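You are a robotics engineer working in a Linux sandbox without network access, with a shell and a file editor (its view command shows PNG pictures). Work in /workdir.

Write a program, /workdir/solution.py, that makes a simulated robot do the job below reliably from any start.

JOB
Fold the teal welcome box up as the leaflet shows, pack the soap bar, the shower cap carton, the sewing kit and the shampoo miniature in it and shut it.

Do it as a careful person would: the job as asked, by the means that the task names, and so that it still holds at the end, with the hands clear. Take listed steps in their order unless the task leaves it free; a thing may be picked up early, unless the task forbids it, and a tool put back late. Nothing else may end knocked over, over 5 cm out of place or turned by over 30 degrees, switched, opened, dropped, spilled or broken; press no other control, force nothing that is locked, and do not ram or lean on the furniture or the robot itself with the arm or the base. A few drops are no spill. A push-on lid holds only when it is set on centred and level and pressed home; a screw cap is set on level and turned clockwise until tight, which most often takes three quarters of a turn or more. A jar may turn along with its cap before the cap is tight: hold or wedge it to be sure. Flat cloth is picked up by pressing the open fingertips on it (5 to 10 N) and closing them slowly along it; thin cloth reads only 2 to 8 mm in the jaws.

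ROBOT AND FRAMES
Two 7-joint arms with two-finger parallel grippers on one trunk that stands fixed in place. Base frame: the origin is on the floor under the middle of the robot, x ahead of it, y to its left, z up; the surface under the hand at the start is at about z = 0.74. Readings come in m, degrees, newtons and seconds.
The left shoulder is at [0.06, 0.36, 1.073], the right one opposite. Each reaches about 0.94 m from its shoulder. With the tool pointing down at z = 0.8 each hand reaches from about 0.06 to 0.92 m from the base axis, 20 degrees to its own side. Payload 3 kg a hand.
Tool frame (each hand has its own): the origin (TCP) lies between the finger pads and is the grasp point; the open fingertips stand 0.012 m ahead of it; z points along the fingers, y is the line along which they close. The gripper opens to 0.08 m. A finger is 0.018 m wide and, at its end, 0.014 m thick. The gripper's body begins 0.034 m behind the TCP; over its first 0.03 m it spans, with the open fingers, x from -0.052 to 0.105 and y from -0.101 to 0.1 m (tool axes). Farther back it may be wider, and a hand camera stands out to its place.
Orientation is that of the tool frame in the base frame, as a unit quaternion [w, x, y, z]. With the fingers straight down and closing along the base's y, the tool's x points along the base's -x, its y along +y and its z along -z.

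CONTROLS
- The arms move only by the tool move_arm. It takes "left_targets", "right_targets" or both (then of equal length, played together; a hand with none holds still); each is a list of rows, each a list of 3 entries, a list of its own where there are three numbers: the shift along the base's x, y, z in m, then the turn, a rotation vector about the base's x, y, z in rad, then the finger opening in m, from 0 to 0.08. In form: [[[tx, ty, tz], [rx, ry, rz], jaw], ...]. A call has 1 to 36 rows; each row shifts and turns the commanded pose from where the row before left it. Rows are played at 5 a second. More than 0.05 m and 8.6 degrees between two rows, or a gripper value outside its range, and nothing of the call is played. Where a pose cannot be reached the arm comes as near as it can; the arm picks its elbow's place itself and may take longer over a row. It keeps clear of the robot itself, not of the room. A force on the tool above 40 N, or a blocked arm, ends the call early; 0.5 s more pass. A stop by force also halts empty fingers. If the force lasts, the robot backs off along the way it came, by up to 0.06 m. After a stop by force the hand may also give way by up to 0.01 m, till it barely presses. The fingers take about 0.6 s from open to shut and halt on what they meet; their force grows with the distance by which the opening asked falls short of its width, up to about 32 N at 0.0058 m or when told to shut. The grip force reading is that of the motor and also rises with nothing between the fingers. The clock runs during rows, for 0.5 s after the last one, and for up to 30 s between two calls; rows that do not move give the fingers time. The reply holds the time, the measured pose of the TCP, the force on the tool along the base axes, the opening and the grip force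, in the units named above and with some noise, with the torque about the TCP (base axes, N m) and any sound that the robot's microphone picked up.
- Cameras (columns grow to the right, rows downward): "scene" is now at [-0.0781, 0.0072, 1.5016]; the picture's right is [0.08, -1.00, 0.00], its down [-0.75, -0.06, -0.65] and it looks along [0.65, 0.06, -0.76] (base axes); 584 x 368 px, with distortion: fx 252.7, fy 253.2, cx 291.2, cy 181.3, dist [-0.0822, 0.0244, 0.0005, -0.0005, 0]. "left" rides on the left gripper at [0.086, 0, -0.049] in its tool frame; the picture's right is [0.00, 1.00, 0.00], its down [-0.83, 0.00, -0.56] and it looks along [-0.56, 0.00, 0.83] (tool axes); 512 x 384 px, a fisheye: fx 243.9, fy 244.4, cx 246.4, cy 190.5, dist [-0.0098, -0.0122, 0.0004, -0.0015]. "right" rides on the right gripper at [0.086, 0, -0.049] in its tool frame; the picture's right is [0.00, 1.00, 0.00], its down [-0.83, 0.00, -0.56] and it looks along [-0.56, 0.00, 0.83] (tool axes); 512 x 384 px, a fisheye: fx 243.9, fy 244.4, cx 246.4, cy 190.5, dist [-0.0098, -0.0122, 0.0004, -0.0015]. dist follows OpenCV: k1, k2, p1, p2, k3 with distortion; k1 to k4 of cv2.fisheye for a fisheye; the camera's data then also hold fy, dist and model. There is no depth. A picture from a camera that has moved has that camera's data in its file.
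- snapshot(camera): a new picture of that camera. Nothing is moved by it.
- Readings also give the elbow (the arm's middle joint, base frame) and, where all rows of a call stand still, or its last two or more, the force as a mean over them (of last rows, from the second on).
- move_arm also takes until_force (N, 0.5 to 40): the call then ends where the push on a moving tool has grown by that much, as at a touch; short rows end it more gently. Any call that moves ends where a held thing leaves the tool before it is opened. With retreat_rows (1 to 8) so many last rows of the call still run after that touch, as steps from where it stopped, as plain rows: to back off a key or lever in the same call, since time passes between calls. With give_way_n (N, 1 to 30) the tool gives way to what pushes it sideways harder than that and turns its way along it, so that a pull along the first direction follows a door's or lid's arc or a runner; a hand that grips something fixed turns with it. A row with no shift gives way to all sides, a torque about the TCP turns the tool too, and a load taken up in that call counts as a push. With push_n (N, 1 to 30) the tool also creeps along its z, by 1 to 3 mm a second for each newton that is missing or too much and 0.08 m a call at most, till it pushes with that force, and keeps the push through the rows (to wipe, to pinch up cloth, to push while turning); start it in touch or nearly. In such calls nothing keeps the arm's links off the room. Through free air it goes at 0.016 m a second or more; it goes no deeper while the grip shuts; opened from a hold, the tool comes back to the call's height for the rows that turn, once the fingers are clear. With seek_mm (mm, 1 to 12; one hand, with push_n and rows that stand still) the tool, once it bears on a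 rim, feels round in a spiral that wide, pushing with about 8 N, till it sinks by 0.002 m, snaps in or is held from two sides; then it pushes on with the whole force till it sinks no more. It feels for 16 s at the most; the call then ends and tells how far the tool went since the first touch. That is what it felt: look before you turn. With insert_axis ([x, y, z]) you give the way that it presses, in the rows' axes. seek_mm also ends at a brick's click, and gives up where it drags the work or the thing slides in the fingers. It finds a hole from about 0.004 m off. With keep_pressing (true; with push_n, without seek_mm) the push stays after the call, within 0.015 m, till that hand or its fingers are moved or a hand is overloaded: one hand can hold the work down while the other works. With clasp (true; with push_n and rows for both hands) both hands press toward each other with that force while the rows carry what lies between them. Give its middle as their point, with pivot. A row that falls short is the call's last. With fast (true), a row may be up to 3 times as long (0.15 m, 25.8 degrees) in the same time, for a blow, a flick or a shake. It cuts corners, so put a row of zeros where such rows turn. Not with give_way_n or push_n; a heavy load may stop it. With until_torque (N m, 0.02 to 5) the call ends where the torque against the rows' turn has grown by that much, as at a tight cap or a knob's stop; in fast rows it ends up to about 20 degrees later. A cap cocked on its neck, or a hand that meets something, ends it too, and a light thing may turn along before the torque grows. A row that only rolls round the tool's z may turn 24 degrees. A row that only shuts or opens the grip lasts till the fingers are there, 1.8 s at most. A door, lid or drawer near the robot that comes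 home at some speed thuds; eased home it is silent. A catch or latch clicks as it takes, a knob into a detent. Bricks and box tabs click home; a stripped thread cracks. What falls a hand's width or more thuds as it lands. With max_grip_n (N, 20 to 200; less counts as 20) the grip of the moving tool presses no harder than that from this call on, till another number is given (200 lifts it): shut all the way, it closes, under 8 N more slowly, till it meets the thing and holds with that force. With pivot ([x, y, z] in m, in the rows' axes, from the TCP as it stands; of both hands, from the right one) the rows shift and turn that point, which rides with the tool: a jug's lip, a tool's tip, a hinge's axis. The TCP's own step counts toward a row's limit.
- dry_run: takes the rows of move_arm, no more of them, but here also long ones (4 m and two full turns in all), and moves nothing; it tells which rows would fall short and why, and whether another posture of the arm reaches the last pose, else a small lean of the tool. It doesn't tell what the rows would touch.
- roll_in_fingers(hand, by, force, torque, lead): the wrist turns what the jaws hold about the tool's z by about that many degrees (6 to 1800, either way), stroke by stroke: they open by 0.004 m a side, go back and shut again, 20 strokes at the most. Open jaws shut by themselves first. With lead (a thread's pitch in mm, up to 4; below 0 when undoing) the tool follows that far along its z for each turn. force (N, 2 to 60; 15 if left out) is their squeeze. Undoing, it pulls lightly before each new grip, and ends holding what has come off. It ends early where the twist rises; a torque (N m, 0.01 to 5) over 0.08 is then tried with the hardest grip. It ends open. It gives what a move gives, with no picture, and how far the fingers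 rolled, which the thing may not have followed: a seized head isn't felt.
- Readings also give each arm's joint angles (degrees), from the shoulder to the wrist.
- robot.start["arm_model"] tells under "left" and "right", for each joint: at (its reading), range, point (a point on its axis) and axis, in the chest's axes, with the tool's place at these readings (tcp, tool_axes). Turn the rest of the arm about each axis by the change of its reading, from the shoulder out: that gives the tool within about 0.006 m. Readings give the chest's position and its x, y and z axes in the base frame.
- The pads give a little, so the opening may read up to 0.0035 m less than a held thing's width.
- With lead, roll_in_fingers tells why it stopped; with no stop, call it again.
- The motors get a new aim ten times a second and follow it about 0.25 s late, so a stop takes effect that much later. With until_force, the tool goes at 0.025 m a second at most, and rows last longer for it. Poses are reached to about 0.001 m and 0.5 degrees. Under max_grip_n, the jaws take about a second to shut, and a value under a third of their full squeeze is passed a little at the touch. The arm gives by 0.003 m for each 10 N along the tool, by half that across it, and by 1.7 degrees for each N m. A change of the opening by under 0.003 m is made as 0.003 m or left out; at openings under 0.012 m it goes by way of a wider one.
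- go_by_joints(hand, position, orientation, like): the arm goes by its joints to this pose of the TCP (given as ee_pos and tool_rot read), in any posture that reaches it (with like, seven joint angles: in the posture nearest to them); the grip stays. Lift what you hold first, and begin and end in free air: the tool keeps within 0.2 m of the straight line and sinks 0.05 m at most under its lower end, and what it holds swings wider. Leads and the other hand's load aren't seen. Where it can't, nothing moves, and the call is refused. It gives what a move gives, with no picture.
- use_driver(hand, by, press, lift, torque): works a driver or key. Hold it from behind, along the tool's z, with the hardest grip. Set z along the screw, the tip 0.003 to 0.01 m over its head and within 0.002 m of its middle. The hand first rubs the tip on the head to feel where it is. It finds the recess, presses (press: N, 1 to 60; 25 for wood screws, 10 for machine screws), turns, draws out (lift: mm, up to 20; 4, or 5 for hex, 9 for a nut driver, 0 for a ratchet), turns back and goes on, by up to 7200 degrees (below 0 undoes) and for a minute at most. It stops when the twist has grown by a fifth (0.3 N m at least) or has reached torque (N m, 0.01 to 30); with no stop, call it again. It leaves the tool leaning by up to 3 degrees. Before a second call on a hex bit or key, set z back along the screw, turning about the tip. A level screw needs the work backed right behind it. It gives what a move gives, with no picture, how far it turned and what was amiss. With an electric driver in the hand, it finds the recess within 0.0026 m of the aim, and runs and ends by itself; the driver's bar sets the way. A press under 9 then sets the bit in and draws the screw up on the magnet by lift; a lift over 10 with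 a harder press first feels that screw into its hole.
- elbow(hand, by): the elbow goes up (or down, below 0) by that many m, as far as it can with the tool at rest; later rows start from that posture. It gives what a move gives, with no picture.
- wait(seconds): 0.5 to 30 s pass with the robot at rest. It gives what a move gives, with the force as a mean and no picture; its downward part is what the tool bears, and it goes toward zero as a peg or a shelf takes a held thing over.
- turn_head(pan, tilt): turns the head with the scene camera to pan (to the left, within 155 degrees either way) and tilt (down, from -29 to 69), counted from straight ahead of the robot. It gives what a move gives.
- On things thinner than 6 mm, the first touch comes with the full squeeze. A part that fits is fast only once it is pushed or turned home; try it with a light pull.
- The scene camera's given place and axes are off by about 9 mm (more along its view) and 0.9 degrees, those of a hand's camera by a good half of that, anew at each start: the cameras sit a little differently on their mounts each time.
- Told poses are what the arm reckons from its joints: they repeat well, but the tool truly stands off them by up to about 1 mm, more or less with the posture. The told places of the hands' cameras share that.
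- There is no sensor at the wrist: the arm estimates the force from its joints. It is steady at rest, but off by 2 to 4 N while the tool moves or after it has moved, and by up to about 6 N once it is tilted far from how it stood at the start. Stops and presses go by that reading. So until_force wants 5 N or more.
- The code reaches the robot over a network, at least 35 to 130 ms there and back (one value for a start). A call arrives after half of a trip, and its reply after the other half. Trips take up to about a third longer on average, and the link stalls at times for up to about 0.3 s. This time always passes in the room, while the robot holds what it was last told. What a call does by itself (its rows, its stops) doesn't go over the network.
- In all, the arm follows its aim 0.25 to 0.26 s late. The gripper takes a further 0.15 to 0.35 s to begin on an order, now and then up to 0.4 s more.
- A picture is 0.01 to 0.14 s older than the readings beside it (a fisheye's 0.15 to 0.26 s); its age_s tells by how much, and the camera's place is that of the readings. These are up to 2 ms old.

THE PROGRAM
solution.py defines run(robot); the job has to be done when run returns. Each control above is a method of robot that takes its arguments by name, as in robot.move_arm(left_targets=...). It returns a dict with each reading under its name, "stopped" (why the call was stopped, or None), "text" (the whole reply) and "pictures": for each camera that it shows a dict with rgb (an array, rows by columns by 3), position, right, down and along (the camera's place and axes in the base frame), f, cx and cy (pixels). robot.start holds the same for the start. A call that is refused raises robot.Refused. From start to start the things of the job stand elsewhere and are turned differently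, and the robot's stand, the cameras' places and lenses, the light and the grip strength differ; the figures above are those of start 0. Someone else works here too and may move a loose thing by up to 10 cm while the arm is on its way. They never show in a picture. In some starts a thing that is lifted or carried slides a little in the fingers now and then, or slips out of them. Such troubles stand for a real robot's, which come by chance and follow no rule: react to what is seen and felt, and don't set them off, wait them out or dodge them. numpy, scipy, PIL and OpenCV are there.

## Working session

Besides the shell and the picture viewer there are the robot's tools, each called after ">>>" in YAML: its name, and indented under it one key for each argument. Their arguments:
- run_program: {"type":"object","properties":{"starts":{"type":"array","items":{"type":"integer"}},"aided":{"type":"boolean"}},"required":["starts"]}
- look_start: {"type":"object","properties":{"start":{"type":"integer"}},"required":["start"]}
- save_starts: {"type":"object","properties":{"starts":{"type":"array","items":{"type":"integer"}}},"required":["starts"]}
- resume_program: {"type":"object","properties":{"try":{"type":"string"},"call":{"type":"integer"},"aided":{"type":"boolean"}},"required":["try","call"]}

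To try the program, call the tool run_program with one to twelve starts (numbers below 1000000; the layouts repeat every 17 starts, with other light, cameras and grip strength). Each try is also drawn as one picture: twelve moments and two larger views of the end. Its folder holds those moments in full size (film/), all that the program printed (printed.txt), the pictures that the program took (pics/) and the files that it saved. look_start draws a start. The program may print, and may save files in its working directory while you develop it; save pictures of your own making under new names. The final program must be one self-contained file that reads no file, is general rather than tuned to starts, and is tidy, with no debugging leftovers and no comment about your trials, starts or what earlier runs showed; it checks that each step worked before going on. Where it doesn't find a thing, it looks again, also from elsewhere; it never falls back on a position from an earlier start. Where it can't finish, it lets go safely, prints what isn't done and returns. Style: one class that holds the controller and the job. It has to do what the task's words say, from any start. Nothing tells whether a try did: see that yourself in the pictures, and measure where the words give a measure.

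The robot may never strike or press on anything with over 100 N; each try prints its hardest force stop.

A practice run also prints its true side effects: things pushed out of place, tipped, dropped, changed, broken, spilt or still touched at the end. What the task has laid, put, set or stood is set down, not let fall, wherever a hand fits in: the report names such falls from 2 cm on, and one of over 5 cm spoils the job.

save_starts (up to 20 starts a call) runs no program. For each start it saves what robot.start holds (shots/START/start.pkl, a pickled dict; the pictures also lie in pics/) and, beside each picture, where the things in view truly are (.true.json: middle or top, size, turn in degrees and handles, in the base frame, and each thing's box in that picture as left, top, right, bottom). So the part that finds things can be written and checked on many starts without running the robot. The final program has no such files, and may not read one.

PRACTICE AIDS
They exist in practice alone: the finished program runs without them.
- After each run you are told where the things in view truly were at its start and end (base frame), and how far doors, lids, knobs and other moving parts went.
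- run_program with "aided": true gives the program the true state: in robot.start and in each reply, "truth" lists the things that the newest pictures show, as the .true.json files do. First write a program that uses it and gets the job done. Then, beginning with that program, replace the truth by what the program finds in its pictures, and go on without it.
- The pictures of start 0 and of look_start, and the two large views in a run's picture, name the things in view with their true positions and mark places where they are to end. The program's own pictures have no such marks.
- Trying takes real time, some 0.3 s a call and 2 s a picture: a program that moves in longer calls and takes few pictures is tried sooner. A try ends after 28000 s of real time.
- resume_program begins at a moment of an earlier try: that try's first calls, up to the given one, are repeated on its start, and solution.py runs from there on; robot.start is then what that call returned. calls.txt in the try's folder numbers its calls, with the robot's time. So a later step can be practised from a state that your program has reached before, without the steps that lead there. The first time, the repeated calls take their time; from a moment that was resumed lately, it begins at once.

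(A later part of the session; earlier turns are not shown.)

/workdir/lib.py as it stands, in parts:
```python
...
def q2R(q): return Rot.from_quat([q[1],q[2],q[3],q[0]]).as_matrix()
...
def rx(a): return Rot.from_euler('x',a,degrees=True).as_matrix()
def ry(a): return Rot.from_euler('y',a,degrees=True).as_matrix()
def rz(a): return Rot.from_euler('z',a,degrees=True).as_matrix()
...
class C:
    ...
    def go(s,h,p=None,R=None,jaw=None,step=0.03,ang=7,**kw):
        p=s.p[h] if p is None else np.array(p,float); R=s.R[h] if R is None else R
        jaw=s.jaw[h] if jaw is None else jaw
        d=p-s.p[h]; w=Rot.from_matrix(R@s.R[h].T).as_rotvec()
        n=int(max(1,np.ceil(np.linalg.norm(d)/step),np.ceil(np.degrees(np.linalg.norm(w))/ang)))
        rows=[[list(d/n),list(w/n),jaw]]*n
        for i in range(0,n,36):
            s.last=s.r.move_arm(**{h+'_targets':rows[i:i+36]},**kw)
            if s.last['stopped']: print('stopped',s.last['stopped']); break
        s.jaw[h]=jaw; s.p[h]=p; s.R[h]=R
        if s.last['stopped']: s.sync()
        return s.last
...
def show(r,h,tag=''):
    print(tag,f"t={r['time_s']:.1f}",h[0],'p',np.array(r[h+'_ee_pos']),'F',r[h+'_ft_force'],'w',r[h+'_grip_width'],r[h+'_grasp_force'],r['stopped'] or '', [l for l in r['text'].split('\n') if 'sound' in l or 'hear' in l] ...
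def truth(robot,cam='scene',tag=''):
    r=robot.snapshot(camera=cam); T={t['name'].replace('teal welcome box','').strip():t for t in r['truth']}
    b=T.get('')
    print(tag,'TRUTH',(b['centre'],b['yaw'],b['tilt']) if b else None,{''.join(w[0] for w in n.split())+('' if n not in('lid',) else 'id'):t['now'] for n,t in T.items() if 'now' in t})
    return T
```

>>> run_program:
  starts: [4]
  aided: true

```text
start 4: the program ran to its end; ended at 137 s after 79 calls; force stops 1, the hardest at 40 N; side effects: welcome box is still touched; picture: runs/007_start4/film.png
truly, at the start (base frame, m): teal welcome box middle [0.496, -0.241, 0.741], turned -175.0 degrees; soap bar middle [0.632, 0.102, 0.752], turned 163.0 degrees; teal welcome box inside top [0.496, -0.242, 0.743], turned -175.0 degrees; shower cap carton middle [0.544, 0.136, 0.752], turned 154.0 degrees; sewing kit middle [0.662, 0.181, 0.752], turned 156.0 degrees; shampoo miniature middle [0.576, 0.214, 0.752], turned 165.0 degrees; teal welcome box left side middle [0.612, -0.23, 0.741], turned to 0.0 degrees (shut 90.0, open 0.0); teal welcome box left back ear middle [0.619, -0.309, 0.741], turned to 0.0 degrees (shut 90.0, open 0.0); teal welcome box left front ear middle [0.604, -0.149, 0.741], turned to -0.0 degrees (shut 90.0, open 0.0); teal welcome box left lid wing middle [0.617, -0.387, 0.741], turned to 0.0 degrees (shut 90.0, open 0.0); teal welcome box back wall middle [0.503, -0.32, 0.741], turned to -0.0 degrees (shut 90.0, open 0.0); box leaflet middle [0.91, -0.265, 0.873], turned -88.0 degrees; teal welcome box front wall middle [0.488, -0.161, 0.741], turned to -0.0 degrees (shut 90.0, open 0.0); teal welcome box wall top middle [0.486, -0.137, 0.741],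 turned to 0.0 degrees (shut 90.0, open 0.0); amenity tray middle [0.604, 0.158, 0.745], turned 159.0 degrees; teal welcome box lid middle [0.51, -0.394, 0.741], turned to -0.0 degrees (shut 90.0, open 0.0)
truly, at the end (base frame, m): teal welcome box middle [0.495, -0.241, 0.742], turned -175.0 degrees; soap bar middle [0.632, 0.102, 0.752], turned 163.0 degrees; teal welcome box inside top [0.496, -0.242, 0.743], turned -175.0 degrees; shower cap carton middle [0.544, 0.136, 0.752], turned 154.0 degrees; sewing kit middle [0.662, 0.181, 0.752], turned 156.0 degrees; shampoo miniature middle [0.576, 0.214, 0.752], turned 165.0 degrees; teal welcome box right side middle [0.379, -0.252, 0.741], turned to 0.0 degrees (shut 90.0, open 0.0); teal welcome box right back ear middle [0.386, -0.33, 0.741], turned to 0.0 degrees (shut 90.0, open 0.0); teal welcome box right front ear middle [0.371, -0.17, 0.741], turned to 0.0 degrees (shut 90.0, open 0.0); teal welcome box left front ear middle [0.604, -0.149, 0.742], turned to 0.0 degrees (shut 90.0, open 0.0); teal welcome box left side middle [0.612, -0.23, 0.742], turned to -0.0 degrees (shut 90.0, open 0.0); teal welcome box back wall middle [0.503, -0.32, 0.742], turned to -0.0 degrees (shut 90.0, open 0.0); teal welcome box front wall middle [0.488, -0.161, 0.742], turned to 0.0 degrees (shut 90.0, open 0.0); teal welcome box wall top middle [0.486, -0.137, 0.742], turned to -0.0 degrees (shut 90.0, open 0.0); teal welcome box inner wall middle [0.484, -0.114, 0.742], turned to -0.0 degrees (shut 90.0, open 0.0); teal welcome box right lid wing middle [0.404, -0.407, 0.741], turned to 0.0 degrees (shut 90.0, open 0.0)
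truly, parts that move: teal welcome box left side turns from 90 (shut) to 0 (open) degrees: 0 at the start, 0 to 0 on the way, -0 at the end; teal welcome box left back ear turns from 90 (shut) to 0 (open) degrees: 0 at the start, 0 to 0 on the way, 0 at the end; teal welcome box left front ear turns from 90 (shut) to 0 (open) degrees: -0 at the start, -0 to -0 on the way, 0 at the end; teal welcome box left lid wing turns from 90 (shut) to 0 (open) degrees: 0 at the start, 0 to 0 on the way, 0 at the end; teal welcome box back wall turns from 90 (shut) to 0 (open) degrees: -0 at the start, -0 to -0 on the way, -0 at the end; teal welcome box front wall turns from 90 (shut) to 0 (open) degrees: -0 at the start, -0 to -0 on the way, 0 at the end; teal welcome box wall top turns from 90 (shut) to 0 (open) degrees: 0 at the start, 0 to 0 on the way, -0 at the end; teal welcome box lid turns from 90 (shut) to 0 (open) degrees: -0 at the start, -0 to -0 on the way, 0 at the end
[-3.1 -6.2  5.8] [-1.8  0.1 -0.1] stopped in row 12 (left hand): the force on the tool passed its limit at 40 N (the readings are from after the stop); the commanded pose is now the measured one
stopped stopped in row 10 (left hand): the force on the tool changed by as much as was asked; the commanded pose now lies on the row's line, as far along as the tool got
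x 5 n [ 0.0019 -0.0839  0.9965] support 0.0126 [-3.2  2.2  6.8] [-3.  -5.5  5.2] [-5.   9.9  8.7] None
stopped stopped in row 9 (left hand): the force on the tool changed by as much as was asked; the commanded pose now lies on the row's line, as far along as the tool got
x 10 n [ 0.002  -0.1714  0.9852] support 0.0139 [-3.5  1.7  6.6] [-3.  -5.2  4.7] [-4.8  9.5  9.1] None
stopped stopped in row 8 (left hand): the force on the tool changed by as much as was asked; the commanded pose now lies on the row's line, as far along as the tool got
x 18 n [-0.0017 -0.3062  0.952 ] support 0.0154 [-4.   1.8  8.4] [-4.6 -5.6  5.8] [-5.1 10.5 10. ] None
stopped stopped in row 5 (right hand): the force on the tool changed by as much as was asked; the commanded pose now lies on the row's line, as far along as the tool got
 t=131.9 r p [ 0.4112 -0.2488  0.7574] F [0.3, -2.0, 8.9] w 0.0598 0.0  
 t=137.3 l p [ 0.6499 -0.1726  0.8255] F [-1.3, 0.2, -1.0] w 0.0 0.0  
[ 0.6474 -0.2278  0.77  ]
time_s: 137.3
left_ee_pos: [0.6499, -0.1726, 0.8255]
left_tool_rot: [0.004, 0.934, 0.35, -0.065]
left_ft_force: [-1.3, 0.2, -1.0]
left_ft_torque: [0.08, -0.02, -0.05]
left_grip_width: 0.0
left_grasp_force: 0.0
left_joint angles: [34.7, 80.0, 22.2, 25.6, -15.5, 79.1, -96.1]
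left_elbow: [0.3087, 0.1489, 1.052]
left hand out of reach, approached as far as the arm can: row 8 (row 8: the arm is stretched; short by 0.008 m and 3.0 degrees)
right_ee_pos: [0.4112, -0.2488, 0.7574]
right_tool_rot: [0.128, -0.042, 0.991, -0.002]
right_ft_force: [0.7, -1.4, 8.8]
right_ft_torque: [0.15, 0.17, 0.18]
right_grip_width: 0.0598
right_grasp_force: 0.1
right_joint angles: [61.7, 35.5, -49.1, 158.8, -49.6, -28.0, 65.7]
right_elbow: [0.223, -0.189, 1.2988]
left joints allow a turn about the tool's z of: [110.0, -220.0]
chest position: [-0.0, -0.0, 1.0729]
chest axes: [[1.0, 0.0, 0.0001], [0.0, 1.0, 0.0], [-0.0001, 0.0, 1.0]]
head pan, tilt: [-1.2, 50.9]
stops so far: 1, the hardest at 40 N
 TRUTH ([0.495, -0.241, 0.742], -175.0, 0) {'rs': 0.0, 'rbe': 0.0, 'rfe': 0.0, 'lfe': 0.0, 'ls': -0.0, 'bw': -0.0, 'fw': 0.0, 'wt': -0.0, 'iw': -0.0, 'rlw': 0.0}
```

```bash
cd /workdir; grep support runs/007_start4/printed.txt | cut -c1-130; tail -4 runs/007_start4/calls.txt; sed -i "s/print('stopped',s.last\['stopped'\]); break/break/; s/r\['stopped'\] or ''/(r['stopped'] or '')[:75]/" lib.py
```

```text
y 0 n [ 0.    -0.002  1.   ] support 0.0116 [-3.7  2.9  7.7] [-2.4 -4.9  5.5] [-2.3  7.9  8.6] None
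y 5 n [-0.0819 -0.002   0.9966] support 0.0123 [-3.3  2.9  7.1] [-2.3 -5.3  4.4] [-0.4  5.2  7.6] None
y 10 n [-0.1714  0.0002  0.9852] support 0.0131 [-3.2  2.6  7.3] [-1.8 -5.4  4. ] [-0.6  7.6  7.7] None
y 20 n [-0.3389 -0.0039  0.9408] support 0.0138 [-3.6  2.1  7.6] [-2.3 -5.9  6.1] [-0.3  7.2  7.9] None
y 35 n [-0.5759 -0.0012  0.8175] support 0.0145 [-2.9  2.8  8.6] [-0.5 -7.3  5.8] [0.5 5.5 6.4] None
y -10 n [0.1694 0.     0.9855] support 0.0129 [-2.7  1.8  8.1] [-2.1 -4.8  4.4] [-2.4  7.   9.3] None
y -20 n [0.3485 0.0023 0.9373] support 0.0142 [-2.7  2.5  8.6] [-3.1 -6.2  5.8] [-1.8  0.1 -0.1] stopped in row 12 (left hand): th
x 5 n [ 0.0019 -0.0839  0.9965] support 0.0126 [-3.2  2.2  6.8] [-3.  -5.5  5.2] [-5.   9.9  8.7] None
x 10 n [ 0.002  -0.1714  0.9852] support 0.0139 [-3.5  1.7  6.6] [-3.  -5.2  4.7] [-4.8  9.5  9.1] None
x 18 n [-0.0017 -0.3062  0.952 ] support 0.0154 [-4.   1.8  8.4] [-4.6 -5.6  5.8] [-5.1 10.5 10. ] None
76 131.9 s move_arm
77 135.1 s move_arm
78 137.3 s move_arm
79 137.4 s snapshot
```

```bash
cd /workdir; cat >> lib.py <<'E'
FL=np.diag([1.,-1,-1])
def path(c,tr,step=0.03,ang=7,**kw):
    """tr: {hand:[(p,R,jaw),...]} equal lengths, absolute poses"""
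    hs=list(tr); n=len(tr[hs[0]]); rows={h:[] for h in hs}
    cur={h:(c.p[h].copy(),c.R[h],c.jaw[h]) for h in hs}
    for i in range(n):
        seg={}; m=1
        for h in hs:
            p,R,j=(list(tr[h][i])+[None,None])[:3]; p0,R0,j0=cur[h]
            p=p0 if p is None else np.array(p,float); R=R0 if R is None else R; j=j0 if j is None else j
            d=p-p0; w=Rot.from_matrix(R@R0.T).as_rotvec(); seg[h]=(d,w,j); cur[h]=(p,R,j)
            m=int(max(m,np.ceil(np.linalg.norm(d)/step-1e-6),np.ceil(np.degrees(np.linalg.norm(w))/ang-1e-6)))
        for h in hs: d,w,j=seg[h]; rows[h]+=[[list(d/m),list(w/m),j]]*m
    for i in range(0,len(rows[hs[0]]),36):
        c.last=c.r.move_arm(**{h+'_targets':rows[h][i:i+36] for h in hs},**kw)
        for l in c.last['text'].split('\n'):
            if 'reach' in l or 'short' in l or 'sound' in l or 'clear' in l: print('   !',l[:200])
        if c.last['stopped']: break
    for h in hs:
        c.p[h],c.R[h],c.jaw[h]=cur[h]
        if c.last['stopped']: c.p[h]=np.array(c.last[h+'_ee_pos']); c.R[h]=q2R(c.last[h+'_tool_rot']); print('   STOP',c.last['stopped'][:80])
    return c.last
class Box:
    def __init__(s,x,y,yaw): s.o=np.array([x,y,0.74]); s.B=rz(yaw)
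    def W(s,x,y,z): return s.o+s.B@np.array([x,y,z])/1000
    def H(s,az,lean=0,roll=0): return s.B@rz(az)@ry(lean)@rx(roll)@FL
    def at(s,xyz,R,pt=(0,0,11.7),jaw=None): return (s.W(*xyz)-R@np.array(pt)/1000,R,jaw)
E
cat > solution.py <<'E'
import sys,os,time
sys.path.insert(0,'/workdir')
from lib import *
def run(robot):
    c=C(robot); b=Box(0.532,-0.109,-110)
    RL=b.H(180,15); RR=b.H(0,2); tip=(-8.7,0,11.7); heel=(8.7,0,11.7)
    path(c,{'left':[b.at((-80,0,200),b.H(180),jaw=0.06),b.at((-50,0,15),RL,heel)],'right':[b.at((180,0,200),RR,jaw=0.0),b.at((145,0,12),RR,tip)]})
    c.go('left',c.p['left']-[0,0,0.02],step=0.001,until_force=5)
    show(c.go('left',c.p['left']-[0,0,0.005]),'left')
    show(c.go('right',c.p['right']-[0,0,0.02],step=0.001,until_force=5),'right')
    def arc(be,inter,dz=0):
        a=np.radians(be); return b.at((96.5+41.2*np.cos(a)+1.5*np.sin(a)-inter,0,0.9+41.2*np.sin(a)+dz),RR,tip)
    show(path(c,{'right':[arc(0,-4),arc(0,2.5)]},step=0.002),'right')
    truth(robot)
    show(path(c,{'right':[arc(be,2.5+be*0.05) for be in range(3,21,3)]},step=0.003),'right')
    truth(robot)
    show(path(c,{'right':[arc(be,2.5+be*0.05) for be in range(21,40,3)]},step=0.003),'right')
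    truth(robot)
    z=0.9+41.2*np.sin(np.radians(39))
    for x in (120,105,97,88,78,68):
        show(path(c,{'right':[b.at((x,0,z),RR,tip)]},step=0.005),'right',str(x)); truth(robot)
        if x<100:
            path(c,{'right':[b.at((135,0,z),RR,tip)]},step=0.01); truth(robot,tag='   released')
    robot.wait(seconds=20); truth(robot,tag='   later')
E
```

```text
(no output)
```

>>> run_program:
  starts: [11]
  aided: true

```text
start 11: the program ran to its end; ended at 61 s after 32 calls; force stops 0; side effects: welcome box is still touched; picture: runs/008_start11/film.png
truly, at the start (base frame, m): teal welcome box middle [0.532, -0.109, 0.741], turned -110.0 degrees; soap bar middle [0.65, 0.173, 0.752], turned -166.0 degrees; teal welcome box inside top [0.534, -0.11, 0.743], turned -110.0 degrees; shower cap carton middle [0.557, 0.155, 0.752], turned -175.0 degrees; sewing kit middle [0.634, 0.255, 0.752], turned -173.0 degrees; shampoo miniature middle [0.543, 0.239, 0.752], turned -164.0 degrees; teal welcome box back wall middle [0.607, -0.137, 0.741], turned to -0.0 degrees (shut 90.0, open 0.0); teal welcome box front wall middle [0.457, -0.082, 0.741], turned to -0.0 degrees (shut 90.0, open 0.0); teal welcome box left side middle [0.572, 0.001, 0.741], turned to 0.0 degrees (shut 90.0, open 0.0); teal welcome box wall top middle [0.435, -0.074, 0.741], turned to 0.0 degrees (shut 90.0, open 0.0); teal welcome box right side middle [0.492, -0.22, 0.741], turned to 0.0 degrees (shut 90.0, open 0.0); teal welcome box left back ear middle [0.646, -0.026, 0.741], turned to 0.0 degrees (shut 90.0, open 0.0); teal welcome box right back ear middle [0.567, -0.246, 0.741], turned to 0.0 degrees (shut 90.0, open 0.0); teal welcome box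 lid middle [0.677, -0.162, 0.741], turned to -0.0 degrees (shut 90.0, open 0.0); teal welcome box inner wall middle [0.413, -0.066, 0.741], turned to 0.0 degrees (shut 90.0, open 0.0); teal welcome box left front ear middle [0.495, 0.028, 0.741], turned to -0.0 degrees (shut 90.0, open 0.0)
truly, at the end (base frame, m): teal welcome box middle [0.534, -0.107, 0.741], turned -111.0 degrees; soap bar middle [0.65, 0.173, 0.752], turned -166.0 degrees; teal welcome box inside top [0.536, -0.108, 0.743], turned -111.0 degrees; shower cap carton middle [0.557, 0.155, 0.752], turned -175.0 degrees; sewing kit middle [0.634, 0.255, 0.752], turned -173.0 degrees; shampoo miniature middle [0.543, 0.239, 0.752], turned -164.0 degrees; teal welcome box right side middle [0.493, -0.217, 0.742], turned to 0.0 degrees (shut 90.0, open 0.0); teal welcome box left side middle [0.576, 0.002, 0.742], turned to 0.0 degrees (shut 90.0, open 0.0); teal welcome box front wall middle [0.46, -0.079, 0.742], turned to 0.0 degrees (shut 90.0, open 0.0); teal welcome box right back ear middle [0.567, -0.245, 0.742], turned to 0.0 degrees (shut 90.0, open 0.0); teal welcome box back wall middle [0.609, -0.136, 0.741], turned to -0.0 degrees (shut 90.0, open 0.0); teal welcome box right front ear middle [0.417, -0.188, 0.742], turned to 0.0 degrees (shut 90.0, open 0.0); teal welcome box left back ear middle [0.649, -0.026, 0.742], turned to 0.0 degrees (shut 90.0, open 0.0); teal welcome box left front ear middle [0.499, 0.031, 0.742], turned to 0.0 degrees (shut 90.0, open 0.0); teal welcome box wall top middle [0.437, -0.071, 0.742], turned to -0.0 degrees (shut 90.0, open 0.0); teal welcome box inner wall middle [0.415, -0.062, 0.742], turned to -0.0 degrees (shut 90.0, open 0.0)
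truly, parts that move: teal welcome box back wall turns from 90 (shut) to 0 (open) degrees: -0 at the start, -0 to -0 on the way, -0 at the end; teal welcome box front wall turns from 90 (shut) to 0 (open) degrees: -0 at the start, -0 to -0 on the way, 0 at the end; teal welcome box left side turns from 90 (shut) to 0 (open) degrees: 0 at the start, 0 to 0 on the way, 0 at the end; teal welcome box wall top turns from 90 (shut) to 0 (open) degrees: 0 at the start, 0 to 0 on the way, -0 at the end; teal welcome box right side turns from 90 (shut) to 0 (open) degrees: 0 at the start, 0 to 0 on the way, 0 at the end; teal welcome box left back ear turns from 90 (shut) to 0 (open) degrees: 0 at the start, 0 to 0 on the way, 0 at the end; teal welcome box right back ear turns from 90 (shut) to 0 (open) degrees: 0 at the start, 0 to 0 on the way, 0 at the end; teal welcome box lid turns from 90 (shut) to 0 (open) degrees: -0 at the start, -0 to -0 on the way, -0 at the end
 'iw': -0.0}
 t=19.1 r p [ 0.4856 -0.2357  0.778 ] F [-0.8, 0.0, 0.1] w 0.0 29.5  
 TRUTH ([0.533, -0.107, 0.741], -111.0, 0) {'rs': 0.0, 'ls': 0.0, 'rbe': 0.0, 'rfe': 0.0, 'bw': -0.0, 'fw': 0.0, 'lbe': 0.0, 'lfe': 0.0, 'wt': -0.0, 'iw': -0.0}
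120 t=20.2 r p [ 0.4882 -0.231   0.7781] F [0.6, -0.3, 0.0] w 0.0 29.1  
 TRUTH ([0.533, -0.107, 0.741], -111.0, 0) {'rs': 0.0, 'ls': 0.0, 'rbe': 0.0, 'rfe': 0.0, 'bw': -0.0, 'fw': 0.0, 'lbe': 0.0, 'lfe': 0.0, 'wt': -0.0, 'iw': -0.0}
105 t=21.6 r p [ 0.4935 -0.2171  0.7781] F [-0.8, -0.8, 0.4] w 0.0 29.4  
 TRUTH ([0.533, -0.107, 0.741], -111.0, 0) {'rs': 0.0, 'ls': 0.0, 'rbe': 0.0, 'rfe': 0.0, 'bw': -0.0, 'fw': 0.0, 'lbe': 0.0, 'lfe': 0.0, 'wt': -0.0, 'iw': -0.0}
97 t=22.8 r p [ 0.4961 -0.2091  0.7782] F [0.3, -1.2, 0.1] w 0.0 29.2  
 TRUTH ([0.533, -0.107, 0.741], -111.0, 0) {'rs': 0.0, 'ls': 0.0, 'rbe': 0.0, 'rfe': 0.0, 'bw': 0.0, 'fw': 0.0, 'lbe': 0.0, 'lfe': 0.0, 'wt': -0.0, 'iw': -0.0}
   released TRUTH ([0.534, -0.107, 0.741], -111.0, 0) {'rs': 0.0, 'ls': 0.0, 'rbe': 0.0, 'fw': 0.0, 'bw': -0.0, 'rfe': 0.0, 'lbe': 0.0, 'lfe': 0.0, 'wt': -0.0, 'iw': -0.0}
88 t=27.1 r p [ 0.4993 -0.2007  0.7779] F [0.8, -1.4, 0.3] w 0.0 29.3  
 TRUTH ([0.534, -0.107, 0.741], -111.0, 0) {'rs': 0.0, 'ls': 0.0, 'rbe': 0.0, 'rfe': 0.0, 'fw': 0.0, 'bw': -0.0, 'lbe': 0.0, 'lfe': 0.0, 'wt': -0.0, 'iw': -0.0}
   released TRUTH ([0.534, -0.107, 0.741], -111.0, 0) {'rs': 0.0, 'ls': 0.0, 'rbe': 0.0, 'fw': 0.0, 'bw': -0.0, 'rfe': 0.0, 'lbe': 0.0, 'lfe': 0.0, 'wt': -0.0, 'iw': -0.0}
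78 t=32.0 r p [ 0.5023 -0.1911  0.7777] F [0.1, -1.0, 0.1] w 0.0 29.8  
 TRUTH ([0.534, -0.107, 0.741], -111.0, 0) {'rs': 0.0, 'ls': 0.0, 'rbe': 0.0, 'fw': 0.0, 'bw': -0.0, 'rfe': 0.0, 'lbe': 0.0, 'lfe': 0.0, 'wt': -0.0, 'iw': -0.0}
   released TRUTH ([0.534, -0.107, 0.741], -111.0, 0) {'rs': 0.0, 'ls': 0.0, 'rbe': 0.0, 'fw': 0.0, 'bw': -0.0, 'rfe': 0.0, 'lbe': 0.0, 'lfe': 0.0, 'wt': -0.0, 'iw': -0.0}
68 t=37.6 r p [ 0.5054 -0.1812  0.7779] F [0.6, -1.3, 1.2] w 0.0 29.6  
 TRUTH ([0.534, -0.107, 0.741], -111.0, 0) {'rs': 0.0, 'ls': 0.0, 'fw': 0.0, 'bw': 0.0, 'rbe': 0.0, 'rfe': 0.0, 'lbe': 0.0, 'lfe': 0.0, 'wt': -0.0, 'iw': -0.0}
   released TRUTH ([0.534, -0.107, 0.741], -111.0, 0) {'rs': 0.0, 'ls': 0.0, 'fw': 0.0, 'rbe': 0.0, 'bw': -0.0, 'rfe': 0.0, 'lbe': 0.0, 'lfe': 0.0, 'wt': -0.0, 'iw': -0.0}
   later TRUTH ([0.534, -0.107, 0.741], -111.0, 0) {'rs': 0.0, 'ls': 0.0, 'fw': 0.0, 'rbe': 0.0, 'bw': -0.0, 'rfe': 0.0, 'lbe': 0.0, 'lfe': 0.0, 'wt': -0.0, 'iw': -0.0}
```

```bash
cd /workdir; head -8 runs/008_start11/printed.txt | cut -c1-170; head -10 runs/008_start11/calls.txt | tr '\n' ';'
```

```text
 t=9.6 l p [ 0.5479 -0.0664  0.7568] F [-3.5, 1.1, 10.1] w 0.06 0.5  
 t=13.1 r p [ 0.4785 -0.253   0.7524] F [0.9, 0.2, 0.9] w 0.0 29.3 stopped in row 14 (right hand): the force on the tool changed by as much as 
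 t=14.9 r p [ 0.4833 -0.245   0.7526] F [0.4, -1.2, 1.3] w 0.0 29.7  
 TRUTH ([0.533, -0.107, 0.742], -111.0, 0) {'rs': 0.0, 'ls': 0.0, 'rbe': 0.0, 'rfe': 0.0, 'bw': -0.0, 'fw': 0.0, 'lbe': 0.0, 'lfe': 0.0, 'wt': -0.0, 'iw': -0.0}
 t=16.9 r p [ 0.484  -0.243   0.7647] F [0.0, -0.5, -0.4] w 0.0 29.3  
 TRUTH ([0.533, -0.107, 0.741], -111.0, 0) {'rs': 0.0, 'ls': 0.0, 'rbe': 0.0, 'rfe': 0.0, 'bw': -0.0, 'fw': 0.0, 'lbe': 0.0, 'lfe': 0.0, 'wt': -0.0, 'iw': -0.0}
 t=19.1 r p [ 0.4856 -0.2357  0.778 ] F [-0.8, 0.0, 0.1] w 0.0 29.5  
 TRUTH ([0.533, -0.107, 0.741], -111.0, 0) {'rs': 0.0, 'ls': 0.0, 'rbe': 0.0, 'rfe': 0.0, 'bw': -0.0, 'fw': 0.0, 'lbe': 0.0, 'lfe': 0.0, 'wt': -0.0, 'iw': -0.0}
1 5.2 s move_arm;2 8.8 s move_arm;3 9.6 s move_arm;4 13.1 s move_arm;5 14.9 s move_arm;6 15.0 s snapshot;7 16.9 s move_arm;8 17.0 s snapshot;9 19.1 s move_arm;10 19.2 s snapshot;
```

```bash
cd /workdir; cat >> lib.py <<'E'
import builtins
def logto(name='/workdir/log.txt'):
    f=open(name,'w'); p=builtins.print
    def pr(*a,**k): p(*a,**k,file=f); f.flush()
    builtins.print=pr
def boxof(T):
    t=T['']; return Box(t['centre'][0],t['centre'][1],t['yaw'])
E
cat > solution.py <<'E'
import sys,os,time
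sys.path.insert(0,'/workdir')
from lib import *
def run(robot):
    logto()
    c=C(robot); b=Box(0.532,-0.109,-110); c.jaw['right']=0
    RL=b.H(180,15); RR=b.H(0,1); tip=(-8.7,0,11.7); heel=(8.7,0,11.7)
    show(c.go('left',c.p['left']-[0,0,0.004]),'left')
    for inter,rows in ((0,0),(6,6),(12,6),(12,3)):
        b=boxof(truth(robot))
        def arc(be,inter,dz=0):
            a=np.radians(be); return b.at((96.5+41.2*np.cos(a)+1.5*np.sin(a)-inter,0,0.6+41.2*np.sin(a)+dz),RR,tip)
        path(c,{'right':[arc(0,-5,10),arc(0,-5)]})
        if not rows:
            for i in range(8):
                show(path(c,{'right':[arc(0,i)]},step=0.002),'right',str(i))
        else:
            show(path(c,{'right':[arc(0,-2),arc(0,1.5)]+[arc(25*k/rows,1.5+inter*k/rows) for k in range(1,rows+1)]}),'right',str((inter,rows)))
        show(c.last,'left')
        truth(robot)
E
```

```text
(no output)
```

>>> resume_program:
  try: "008_start11"
  call: 4
  aided: true

```text
start 11: the program ran to its end; ended at 33 s after 24 calls; force stops 1, the hardest at 40 N; side effects: welcome box is still touched; picture: runs/009_start11/film.png
truly, at the start (base frame, m): teal welcome box middle [0.532, -0.109, 0.741], turned -110.0 degrees; soap bar middle [0.65, 0.173, 0.752], turned -166.0 degrees; teal welcome box inside top [0.534, -0.11, 0.743], turned -110.0 degrees; shower cap carton middle [0.557, 0.155, 0.752], turned -175.0 degrees; sewing kit middle [0.634, 0.255, 0.752], turned -173.0 degrees; shampoo miniature middle [0.543, 0.239, 0.752], turned -164.0 degrees; teal welcome box back wall middle [0.607, -0.137, 0.741], turned to -0.0 degrees (shut 90.0, open 0.0); teal welcome box front wall middle [0.457, -0.082, 0.741], turned to -0.0 degrees (shut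 90.0, open 0.0); teal welcome box left side middle [0.572, 0.001, 0.741], turned to 0.0 degrees (shut 90.0, open 0.0); teal welcome box wall top middle [0.435, -0.074, 0.741], turned to 0.0 degrees (shut 90.0, open 0.0); teal welcome box right side middle [0.492, -0.22, 0.741], turned to 0.0 degrees (shut 90.0, open 0.0); teal welcome box left back ear middle [0.646, -0.026, 0.741], turned to 0.0 degrees (shut 90.0, open 0.0); teal welcome box right back ear middle [0.567, -0.246, 0.741], turned to 0.0 degrees (shut 90.0, open 0.0); teal welcome box lid middle [0.677, -0.162, 0.741], turned to -0.0 degrees (shut 90.0, open 0.0); teal welcome box inner wall middle [0.413, -0.066, 0.741], turned to 0.0 degrees (shut 90.0, open 0.0); teal welcome box left front ear middle [0.495, 0.028, 0.741], turned to -0.0 degrees (shut 90.0, open 0.0)
truly, at the end (base frame, m): teal welcome box middle [0.539, -0.098, 0.741], turned -112.0 degrees; soap bar middle [0.65, 0.173, 0.752], turned -166.0 degrees; teal welcome box inside top [0.541, -0.099, 0.743], turned -112.0 degrees; shower cap carton middle [0.557, 0.155, 0.752], turned -175.0 degrees; sewing kit middle [0.634, 0.255, 0.752], turned -173.0 degrees; shampoo miniature middle [0.543, 0.239, 0.752], turned -164.0 degrees; teal welcome box right side middle [0.496, -0.207, 0.742], turned to 0.9 degrees (shut 90.0, open 0.0); teal welcome box left side middle [0.582, 0.011, 0.742], turned to 0.1 degrees (shut 90.0, open 0.0); teal welcome box right back ear middle [0.57, -0.236, 0.742], turned to 0.0 degrees (shut 90.0, open 0.0); teal welcome box front wall middle [0.465, -0.069, 0.742], turned to 0.0 degrees (shut 90.0, open 0.0); teal welcome box right front ear middle [0.421, -0.177, 0.742], turned to 0.0 degrees (shut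 90.0, open 0.0); teal welcome box back wall middle [0.613, -0.127, 0.741], turned to -0.0 degrees (shut 90.0, open 0.0); teal welcome box wall top middle [0.443, -0.06, 0.742], turned to -0.0 degrees (shut 90.0, open 0.0); teal welcome box left front ear middle [0.506, 0.041, 0.742], turned to 0.0 degrees (shut 90.0, open 0.0); teal welcome box left back ear middle [0.656, -0.018, 0.742], turned to 0.0 degrees (shut 90.0, open 0.0); teal welcome box inner wall middle [0.421, -0.051, 0.742], turned to -0.0 degrees (shut 90.0, open 0.0)
truly, parts that move: teal welcome box back wall turns from 90 (shut) to 0 (open) degrees: -0 at the start, -0 to -0 on the way, -0 at the end; teal welcome box front wall turns from 90 (shut) to 0 (open) degrees: -0 at the start, -0 to -0 on the way, 0 at the end; teal welcome box left side turns from 90 (shut) to 0 (open) degrees: 0 at the start, 0 to 0.1 on the way, 0.1 at the end; teal welcome box wall top turns from 90 (shut) to 0 (open) degrees: 0 at the start, 0 to 0 on the way, -0 at the end; teal welcome box right side turns from 90 (shut) to 0 (open) degrees: 0 at the start, 0 to 1.4 on the way, 0.9 at the end; teal welcome box left back ear turns from 90 (shut) to 0 (open) degrees: 0 at the start, 0 to 0 on the way, 0 at the end; teal welcome box right back ear turns from 90 (shut) to 0 (open) degrees: 0 at the start, 0 to 0 on the way, 0 at the end; teal welcome box lid turns from 90 (shut) to 0 (open) degrees: -0 at the start, -0 to -0 on the way, -0 at the end
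```

```bash
cd /workdir; cut -c1-130 log.txt
```

```text
 t=13.9 l p [ 0.5481 -0.0663  0.7568] F [-3.5, 1.3, 8.3] w 0.06 0.1  
 TRUTH ([0.533, -0.11, 0.741], -110.0, 0) {'rs': 0.0, 'ls': 0.0, 'rfe': 0.0, 'rbe': 0.0, 'bw': 0.0, 'fw': 0.0, 'lbe': 0.0, 'lfe': 
0 t=16.3 r p [ 0.4823 -0.2483  0.7522] F [0.2, -3.8, 3.7] w 0.0 29.3  
1 t=17.1 r p [ 0.4823 -0.2476  0.7525] F [0.9, -3.9, 1.2] w 0.0 29.8  
2 t=18.0 r p [ 0.4824 -0.2475  0.7524] F [-1.8, -5.5, 4.1] w 0.0 29.5  
3 t=18.8 r p [ 0.4828 -0.2473  0.7523] F [-0.9, -5.6, 1.9] w 0.0 29.5  
4 t=19.6 r p [ 0.4829 -0.2464  0.7524] F [-1.1, -7.8, 2.7] w 0.0 29.0  
5 t=20.5 r p [ 0.4831 -0.246   0.7524] F [-1.3, -8.2, 2.7] w 0.0 29.9  
6 t=21.3 r p [ 0.4835 -0.2457  0.7523] F [-1.5, -8.8, 2.9] w 0.0 29.8  
7 t=22.2 r p [ 0.4838 -0.2445  0.7523] F [-1.5, -9.8, 2.9] w 0.0 29.3  
 t=22.2 l p [ 0.5501 -0.0648  0.7569] F [0.5, 3.9, 7.4] w 0.06 0.0  
 TRUTH ([0.535, -0.107, 0.741], -110.0, 0) {'rs': -0.0, 'ls': 0.0, 'rbe': 0.0, 'rfe': 0.0, 'bw': 0.0, 'fw': 0.0, 'lbe': 0.0, 'lfe'
 TRUTH ([0.535, -0.107, 0.741], -110.0, 0) {'rs': -0.0, 'ls': 0.0, 'rbe': 0.0, 'rfe': 0.0, 'bw': 0.0, 'fw': 0.0, 'lbe': 0.0, 'lfe'
   STOP stopped in row 2 (right hand): the force on the tool passed its limit at 40 N (t
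(6, 6) t=26.0 r p [ 0.4883 -0.235   0.7694] F [0.6, 0.6, -0.3] w 0.0 0.0  
 t=26.0 l p [ 0.5501 -0.0658  0.7571] F [0.5, -1.0, 0.2] w 0.06 0.0  
 TRUTH ([0.536, -0.105, 0.742], -111.0, 0) {'rs': 1.1, 'ls': 0.0, 'rbe': 0.0, 'rfe': 0.0, 'bw': -0.0, 'fw': 0.0, 'lbe': 0.0, 'lfe'
 TRUTH ([0.536, -0.105, 0.742], -111.0, 0) {'rs': 1.1, 'ls': 0.0, 'rbe': 0.0, 'rfe': 0.0, 'bw': -0.0, 'fw': 0.0, 'lbe': 0.0, 'lfe'
(12, 6) t=29.5 r p [ 0.4899 -0.2266  0.7698] F [0.1, -1.0, 0.2] w 0.0 0.1  
 t=29.5 l p [ 0.5502 -0.0658  0.7571] F [0.7, -1.4, 0.5] w 0.06 0.5  
 TRUTH ([0.537, -0.102, 0.742], -111.0, 0) {'rs': 0.5, 'ls': 0.1, 'rbe': 0.0, 'rfe': 0.0, 'fw': 0.0, 'bw': 0.0, 'wt': -0.0, 'lbe':
 TRUTH ([0.537, -0.102, 0.741], -111.0, 0) {'rs': 0.5, 'ls': 0.1, 'rbe': 0.0, 'rfe': 0.0, 'fw': 0.0, 'bw': 0.0, 'wt': -0.0, 'lbe':
(12, 3) t=32.5 r p [ 0.4905 -0.2238  0.7691] F [0.1, -0.9, -0.8] w 0.0 0.1  
 t=32.5 l p [ 0.5501 -0.0659  0.7572] F [0.4, -0.7, -0.2] w 0.06 0.0  
 TRUTH ([0.539, -0.098, 0.742], -112.0, 0) {'rs': 0.9, 'ls': 0.1, 'rbe': 0.0, 'fw': 0.0, 'rfe': 0.0, 'bw': -0.0, 'wt': -0.0, 'lfe'
```

```bash
cd /workdir; cat > solution.py <<'E'
import sys,os,time
sys.path.insert(0,'/workdir')
from lib import *
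def run(robot):
    logto()
    c=C(robot); b=Box(0.532,-0.109,-110); c.jaw['right']=0
    RL=b.H(180,15); RR=b.H(0,1); tip=(-8.7,0,11.7); heel=(8.7,0,11.7)
    show(c.go('left',c.p['left']-[0,0,0.007]),'left')
    b=boxof(truth(robot))
    def arc(be,inter,dz=0):
        a=np.radians(be); return b.at((96.5+41.2*np.cos(a)+1.5*np.sin(a)-inter,0,1.2+41.2*np.sin(a)+dz),RR,tip)
    show(path(c,{'right':[arc(0,-5,10),arc(0,-5),arc(0,-2)]},step=0.005),'right')
    show(path(c,{'right':[arc(0,5)]},step=0.001),'right')
    for a in range(0,40,6):
        show(path(c,{'right':[arc(be,5+be*0.05) for be in range(a+2,a+7,2)]},step=0.003),'right',str(a+6))
        truth(robot)
    show(c.last,'left')
    z=1.2+41.2*np.sin(np.radians(42))
    for x in (120,105,95,86,76,66):
        show(path(c,{'right':[b.at((x,0,z),RR,tip)]},step=0.005),'right',str(x)); truth(robot)
        if x<100:
            path(c,{'right':[b.at((135,0,z),RR,tip)]},step=0.01); truth(robot,tag='   released')
    robot.wait(seconds=20); truth(robot,tag='   later')
E
python3 - <<'E'
import re
s=open('/workdir/lib.py').read()
s=s.replace("for n,t in T.items() if 'now' in t})","for n,t in T.items() if 'now' in t and abs(t['now'])>0.25})")
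open('/workdir/lib.py','w').write(s)
E
```

```text
(no output)
```

>>> resume_program:
  try: "008_start11"
  call: 4
  aided: true

```text
start 11: the program ran to its end; ended at 69 s after 40 calls; force stops 0; side effects: welcome box is still touched; picture: runs/010_start11/film.png
truly, at the start (base frame, m): teal welcome box middle [0.532, -0.109, 0.741], turned -110.0 degrees; soap bar middle [0.65, 0.173, 0.752], turned -166.0 degrees; teal welcome box inside top [0.534, -0.11, 0.743], turned -110.0 degrees; shower cap carton middle [0.557, 0.155, 0.752], turned -175.0 degrees; sewing kit middle [0.634, 0.255, 0.752], turned -173.0 degrees; shampoo miniature middle [0.543, 0.239, 0.752], turned -164.0 degrees; teal welcome box back wall middle [0.607, -0.137, 0.741], turned to -0.0 degrees (shut 90.0, open 0.0); teal welcome box front wall middle [0.457, -0.082, 0.741], turned to -0.0 degrees (shut 90.0, open 0.0); teal welcome box left side middle [0.572, 0.001, 0.741], turned to 0.0 degrees (shut 90.0, open 0.0); teal welcome box wall top middle [0.435, -0.074, 0.741], turned to 0.0 degrees (shut 90.0, open 0.0); teal welcome box right side middle [0.492, -0.22, 0.741], turned to 0.0 degrees (shut 90.0, open 0.0); teal welcome box left back ear middle [0.646, -0.026, 0.741], turned to 0.0 degrees (shut 90.0, open 0.0); teal welcome box right back ear middle [0.567, -0.246, 0.741], turned to 0.0 degrees (shut 90.0, open 0.0); teal welcome box lid middle [0.677, -0.162, 0.741], turned to -0.0 degrees (shut 90.0, open 0.0); teal welcome box inner wall middle [0.413, -0.066, 0.741], turned to 0.0 degrees (shut 90.0, open 0.0); teal welcome box left front ear middle [0.495, 0.028, 0.741], turned to -0.0 degrees (shut 90.0, open 0.0)
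truly, at the end (base frame, m): teal welcome box middle [0.535, -0.11, 0.741], turned -110.0 degrees; soap bar middle [0.65, 0.173, 0.752], turned -166.0 degrees; teal welcome box inside top [0.536, -0.111, 0.743], turned -110.0 degrees; shower cap carton middle [0.557, 0.155, 0.752], turned -175.0 degrees; sewing kit middle [0.634, 0.255, 0.752], turned -173.0 degrees; shampoo miniature middle [0.543, 0.239, 0.752], turned -164.0 degrees; teal welcome box right side middle [0.495, -0.22, 0.742], turned to 1.2 degrees (shut 90.0, open 0.0); teal welcome box left side middle [0.574, 0.0, 0.742], turned to 0.0 degrees (shut 90.0, open 0.0); teal welcome box right front ear middle [0.418, -0.192, 0.742], turned to 0.0 degrees (shut 90.0, open 0.0); teal welcome box back wall middle [0.61, -0.137, 0.741], turned to 0.0 degrees (shut 90.0, open 0.0); teal welcome box right back ear middle [0.569, -0.247, 0.742], turned to 0.0 degrees (shut 90.0, open 0.0); teal welcome box front wall middle [0.46, -0.083, 0.742], turned to 0.0 degrees (shut 90.0, open 0.0); teal welcome box left back ear middle [0.649, -0.027, 0.742], turned to 0.0 degrees (shut 90.0, open 0.0); teal welcome box left front ear middle [0.498, 0.028, 0.742], turned to 0.0 degrees (shut 90.0, open 0.0); teal welcome box wall top middle [0.437, -0.075, 0.742], turned to -0.0 degrees (shut 90.0, open 0.0); teal welcome box inner wall middle [0.415, -0.067, 0.742], turned to -0.0 degrees (shut 90.0, open 0.0)
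truly, parts that move: teal welcome box back wall turns from 90 (shut) to 0 (open) degrees: -0 at the start, -0 to -0 on the way, 0 at the end; teal welcome box front wall turns from 90 (shut) to 0 (open) degrees: -0 at the start, -0 to -0 on the way, 0 at the end; teal welcome box left side turns from 90 (shut) to 0 (open) degrees: 0 at the start, 0 to 0 on the way, 0 at the end; teal welcome box wall top turns from 90 (shut) to 0 (open) degrees: 0 at the start, 0 to 0 on the way, -0 at the end; teal welcome box right side turns from 90 (shut) to 0 (open) degrees: 0 at the start, 0 to 3.9 on the way, 1.2 at the end; teal welcome box left back ear turns from 90 (shut) to 0 (open) degrees: 0 at the start, 0 to 0 on the way, 0 at the end; teal welcome box right back ear turns from 90 (shut) to 0 (open) degrees: 0 at the start, 0 to 0 on the way, 0 at the end; teal welcome box lid turns from 90 (shut) to 0 (open) degrees: -0 at the start, -0 to -0 on the way, -0 at the end
```

```bash
cd /workdir; cut -c1-130 log.txt
```

```text
 t=13.9 l p [ 0.5484 -0.0666  0.7567] F [-4.8, 2.2, 13.8] w 0.06 0.1  
 TRUTH ([0.533, -0.11, 0.741], -110.0, 0) {}
 t=15.9 r p [ 0.4817 -0.2505  0.7525] F [0.1, -1.0, 0.4] w 0.0 29.8  
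 t=17.9 r p [ 0.4826 -0.2469  0.753 ] F [-2.2, -8.3, 1.4] w 0.0 29.9  
6 t=19.2 r p [ 0.4832 -0.2466  0.756 ] F [-3.3, -7.7, -0.9] w 0.0 29.3  
 TRUTH ([0.534, -0.109, 0.741], -110.0, 0) {'rs': 3.9}
12 t=20.5 r p [ 0.4838 -0.242   0.7607] F [0.3, 0.6, -0.3] w 0.0 29.7  
 TRUTH ([0.534, -0.109, 0.741], -110.0, 0) {'rs': 1.2}
18 t=21.9 r p [ 0.4847 -0.241   0.7647] F [0.0, -0.4, -0.2] w 0.0 29.8  
 TRUTH ([0.534, -0.109, 0.741], -110.0, 0) {'rs': 1.2}
24 t=23.3 r p [ 0.4852 -0.2396  0.7695] F [0.4, 1.4, 0.2] w 0.0 29.8  
 TRUTH ([0.534, -0.109, 0.741], -110.0, 0) {'rs': 1.2}
30 t=24.6 r p [ 0.4861 -0.2375  0.773 ] F [0.0, 0.4, -0.8] w 0.0 29.9  
 TRUTH ([0.534, -0.109, 0.741], -110.0, 0) {'rs': 1.2}
36 t=26.0 r p [ 0.4867 -0.2353  0.7767] F [0.8, -0.5, 0.6] w 0.0 29.6  
 TRUTH ([0.534, -0.109, 0.741], -110.0, 0) {'rs': 1.2}
42 t=27.4 r p [ 0.4874 -0.2328  0.7799] F [1.4, -0.3, 0.1] w 0.0 29.3  
 TRUTH ([0.534, -0.109, 0.741], -110.0, 0) {'rs': 1.2}
 t=27.4 l p [ 0.5501 -0.0664  0.7569] F [-1.7, 2.2, 13.6] w 0.06 0.0  
120 t=28.4 r p [ 0.4882 -0.2316  0.78  ] F [1.3, -1.0, -0.2] w 0.0 29.6  
 TRUTH ([0.534, -0.109, 0.741], -110.0, 0) {'rs': 1.2}
105 t=29.7 r p [ 0.4927 -0.2175  0.7802] F [-0.3, -1.2, 1.1] w 0.0 29.4  
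 TRUTH ([0.534, -0.109, 0.741], -110.0, 0) {'rs': 1.2}
95 t=30.9 r p [ 0.4958 -0.2079  0.7802] F [-0.1, -0.8, 0.8] w 0.0 29.0  
 TRUTH ([0.534, -0.11, 0.741], -110.0, 0) {'rs': 1.2}
   released TRUTH ([0.534, -0.11, 0.741], -110.0, 0) {'rs': 1.2}
86 t=35.2 r p [ 0.4998 -0.2002  0.7796] F [0.5, -1.4, 1.0] w 0.0 29.5  
 TRUTH ([0.534, -0.11, 0.741], -110.0, 0) {'rs': 1.2}
   released TRUTH ([0.534, -0.11, 0.741], -110.0, 0) {'rs': 1.2}
76 t=40.2 r p [ 0.503  -0.1912  0.7797] F [0.4, -1.7, 0.2] w 0.0 29.6  
 TRUTH ([0.534, -0.11, 0.741], -110.0, 0) {'rs': 1.2}
   released TRUTH ([0.534, -0.11, 0.741], -110.0, 0) {'rs': 1.2}
66 t=45.7 r p [ 0.5066 -0.1816  0.7794] F [0.1, -1.1, 0.3] w 0.0 29.8  
 TRUTH ([0.534, -0.11, 0.741], -110.0, 0) {'rs': 1.2}
   released TRUTH ([0.534, -0.11, 0.741], -110.0, 0) {'rs': 1.2}
   later TRUTH ([0.535, -0.11, 0.741], -110.0, 0) {'rs': 1.2}
```

```bash
cd /workdir; cat > solution.py <<'E'
import sys,os,time
sys.path.insert(0,'/workdir')
from lib import *
def run(robot):
    logto()
    c=C(robot); b=Box(0.532,-0.109,-110); c.jaw['right']=0
    RL=b.H(180,15); RR=b.H(0,1); tip=(-8.7,0,11.7); heel=(8.7,0,11.7)
    show(c.go('left',c.p['left']-[0,0,0.012]),'left')
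    def arc(be,inter,dz=0):
        a=np.radians(be); return b.at((96.5+41.2*np.cos(a)+1.5*np.sin(a)-inter,0,1.0+41.2*np.sin(a)+dz),RR,tip,jw)
    for mode,inter,db in (('n',8,5),('n',8,2),('p',5,4),('p',8,2)):
        b=boxof(truth(robot))
        if mode=='n': RR=b.H(0,1); tip=(-8.7,0,11.7); jw=0
        else: RR=b.H(0,3)@rz(90); tip=(0,40,11.7); jw=0.08
        show(path(c,{'right':[arc(0,-10,50),arc(0,-5,10),arc(0,-5),arc(0,-2)]},step=0.01),'right',mode)
        show(path(c,{'right':[arc(0,inter)]},step=0.002),'right')
        show(path(c,{'right':[arc(be,inter+be*0.1) for be in range(db,21,db)]}),'right')
        show(c.last,'left')
        T=truth(robot)
        if T['right side']['now']>10: break
E
```

```text
(no output)
```

>>> resume_program:
  try: "008_start11"
  call: 4
  aided: true

```text
start 11: the program ran to its end; ended at 45 s after 21 calls; force stops 2, the hardest at 40 N; side effects: welcome box is still touched; picture: runs/011_start11/film.png
truly, at the start (base frame, m): teal welcome box middle [0.532, -0.109, 0.741], turned -110.0 degrees; soap bar middle [0.65, 0.173, 0.752], turned -166.0 degrees; teal welcome box inside top [0.534, -0.11, 0.743], turned -110.0 degrees; shower cap carton middle [0.557, 0.155, 0.752], turned -175.0 degrees; sewing kit middle [0.634, 0.255, 0.752], turned -173.0 degrees; shampoo miniature middle [0.543, 0.239, 0.752], turned -164.0 degrees; teal welcome box back wall middle [0.607, -0.137, 0.741], turned to -0.0 degrees (shut 90.0, open 0.0); teal welcome box front wall middle [0.457, -0.082, 0.741], turned to -0.0 degrees (shut 90.0, open 0.0); teal welcome box left side middle [0.572, 0.001, 0.741], turned to 0.0 degrees (shut 90.0, open 0.0); teal welcome box wall top middle [0.435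, -0.074, 0.741], turned to 0.0 degrees (shut 90.0, open 0.0); teal welcome box right side middle [0.492, -0.22, 0.741], turned to 0.0 degrees (shut 90.0, open 0.0); teal welcome box left back ear middle [0.646, -0.026, 0.741], turned to 0.0 degrees (shut 90.0, open 0.0); teal welcome box right back ear middle [0.567, -0.246, 0.741], turned to 0.0 degrees (shut 90.0, open 0.0); teal welcome box lid middle [0.677, -0.162, 0.741], turned to -0.0 degrees (shut 90.0, open 0.0); teal welcome box inner wall middle [0.413, -0.066, 0.741], turned to 0.0 degrees (shut 90.0, open 0.0); teal welcome box left front ear middle [0.495, 0.028, 0.741], turned to -0.0 degrees (shut 90.0, open 0.0)
truly, at the end (base frame, m): teal welcome box middle [0.539, -0.105, 0.742], turned -110.0 degrees; soap bar middle [0.65, 0.173, 0.752], turned -166.0 degrees; teal welcome box inside top [0.54, -0.105, 0.743], turned -110.0 degrees; shower cap carton middle [0.557, 0.155, 0.752], turned -175.0 degrees; sewing kit middle [0.634, 0.255, 0.752], turned -173.0 degrees; shampoo miniature middle [0.543, 0.239, 0.752], turned -164.0 degrees; teal welcome box right side middle [0.498, -0.215, 0.741], turned to -0.0 degrees (shut 90.0, open 0.0); teal welcome box left side middle [0.579, 0.005, 0.742], turned to 0.0 degrees (shut 90.0, open 0.0); teal welcome box back wall middle [0.613, -0.132, 0.742], turned to 0.0 degrees (shut 90.0, open 0.0); teal welcome box front wall middle [0.464, -0.077, 0.742], turned to 0.0 degrees (shut 90.0, open 0.0); teal welcome box right back ear middle [0.573, -0.242, 0.742], turned to 0.0 degrees (shut 90.0, open 0.0); teal welcome box right front ear middle [0.422, -0.187, 0.742], turned to 0.0 degrees (shut 90.0, open 0.0); teal welcome box left back ear middle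 [0.653, -0.022, 0.742], turned to 0.0 degrees (shut 90.0, open 0.0); teal welcome box left front ear middle [0.502, 0.033, 0.742], turned to 0.0 degrees (shut 90.0, open 0.0); teal welcome box wall top middle [0.441, -0.069, 0.742], turned to -0.0 degrees (shut 90.0, open 0.0); teal welcome box inner wall middle [0.419, -0.061, 0.742], turned to -0.0 degrees (shut 90.0, open 0.0)
truly, parts that move: teal welcome box back wall turns from 90 (shut) to 0 (open) degrees: -0 at the start, -0 to -0 on the way, 0 at the end; teal welcome box front wall turns from 90 (shut) to 0 (open) degrees: -0 at the start, -0 to -0 on the way, 0 at the end; teal welcome box left side turns from 90 (shut) to 0 (open) degrees: 0 at the start, 0 to 0 on the way, 0 at the end; teal welcome box wall top turns from 90 (shut) to 0 (open) degrees: 0 at the start, 0 to 0 on the way, -0 at the end; teal welcome box right side turns from 90 (shut) to 0 (open) degrees: 0 at the start, 0 to 0.9 on the way, -0 at the end; teal welcome box left back ear turns from 90 (shut) to 0 (open) degrees: 0 at the start, 0 to 0 on the way, 0 at the end; teal welcome box right back ear turns from 90 (shut) to 0 (open) degrees: 0 at the start, 0 to 0 on the way, 0 at the end; teal welcome box lid turns from 90 (shut) to 0 (open) degrees: -0 at the start, -0 to -0 on the way, -0 at the end
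```

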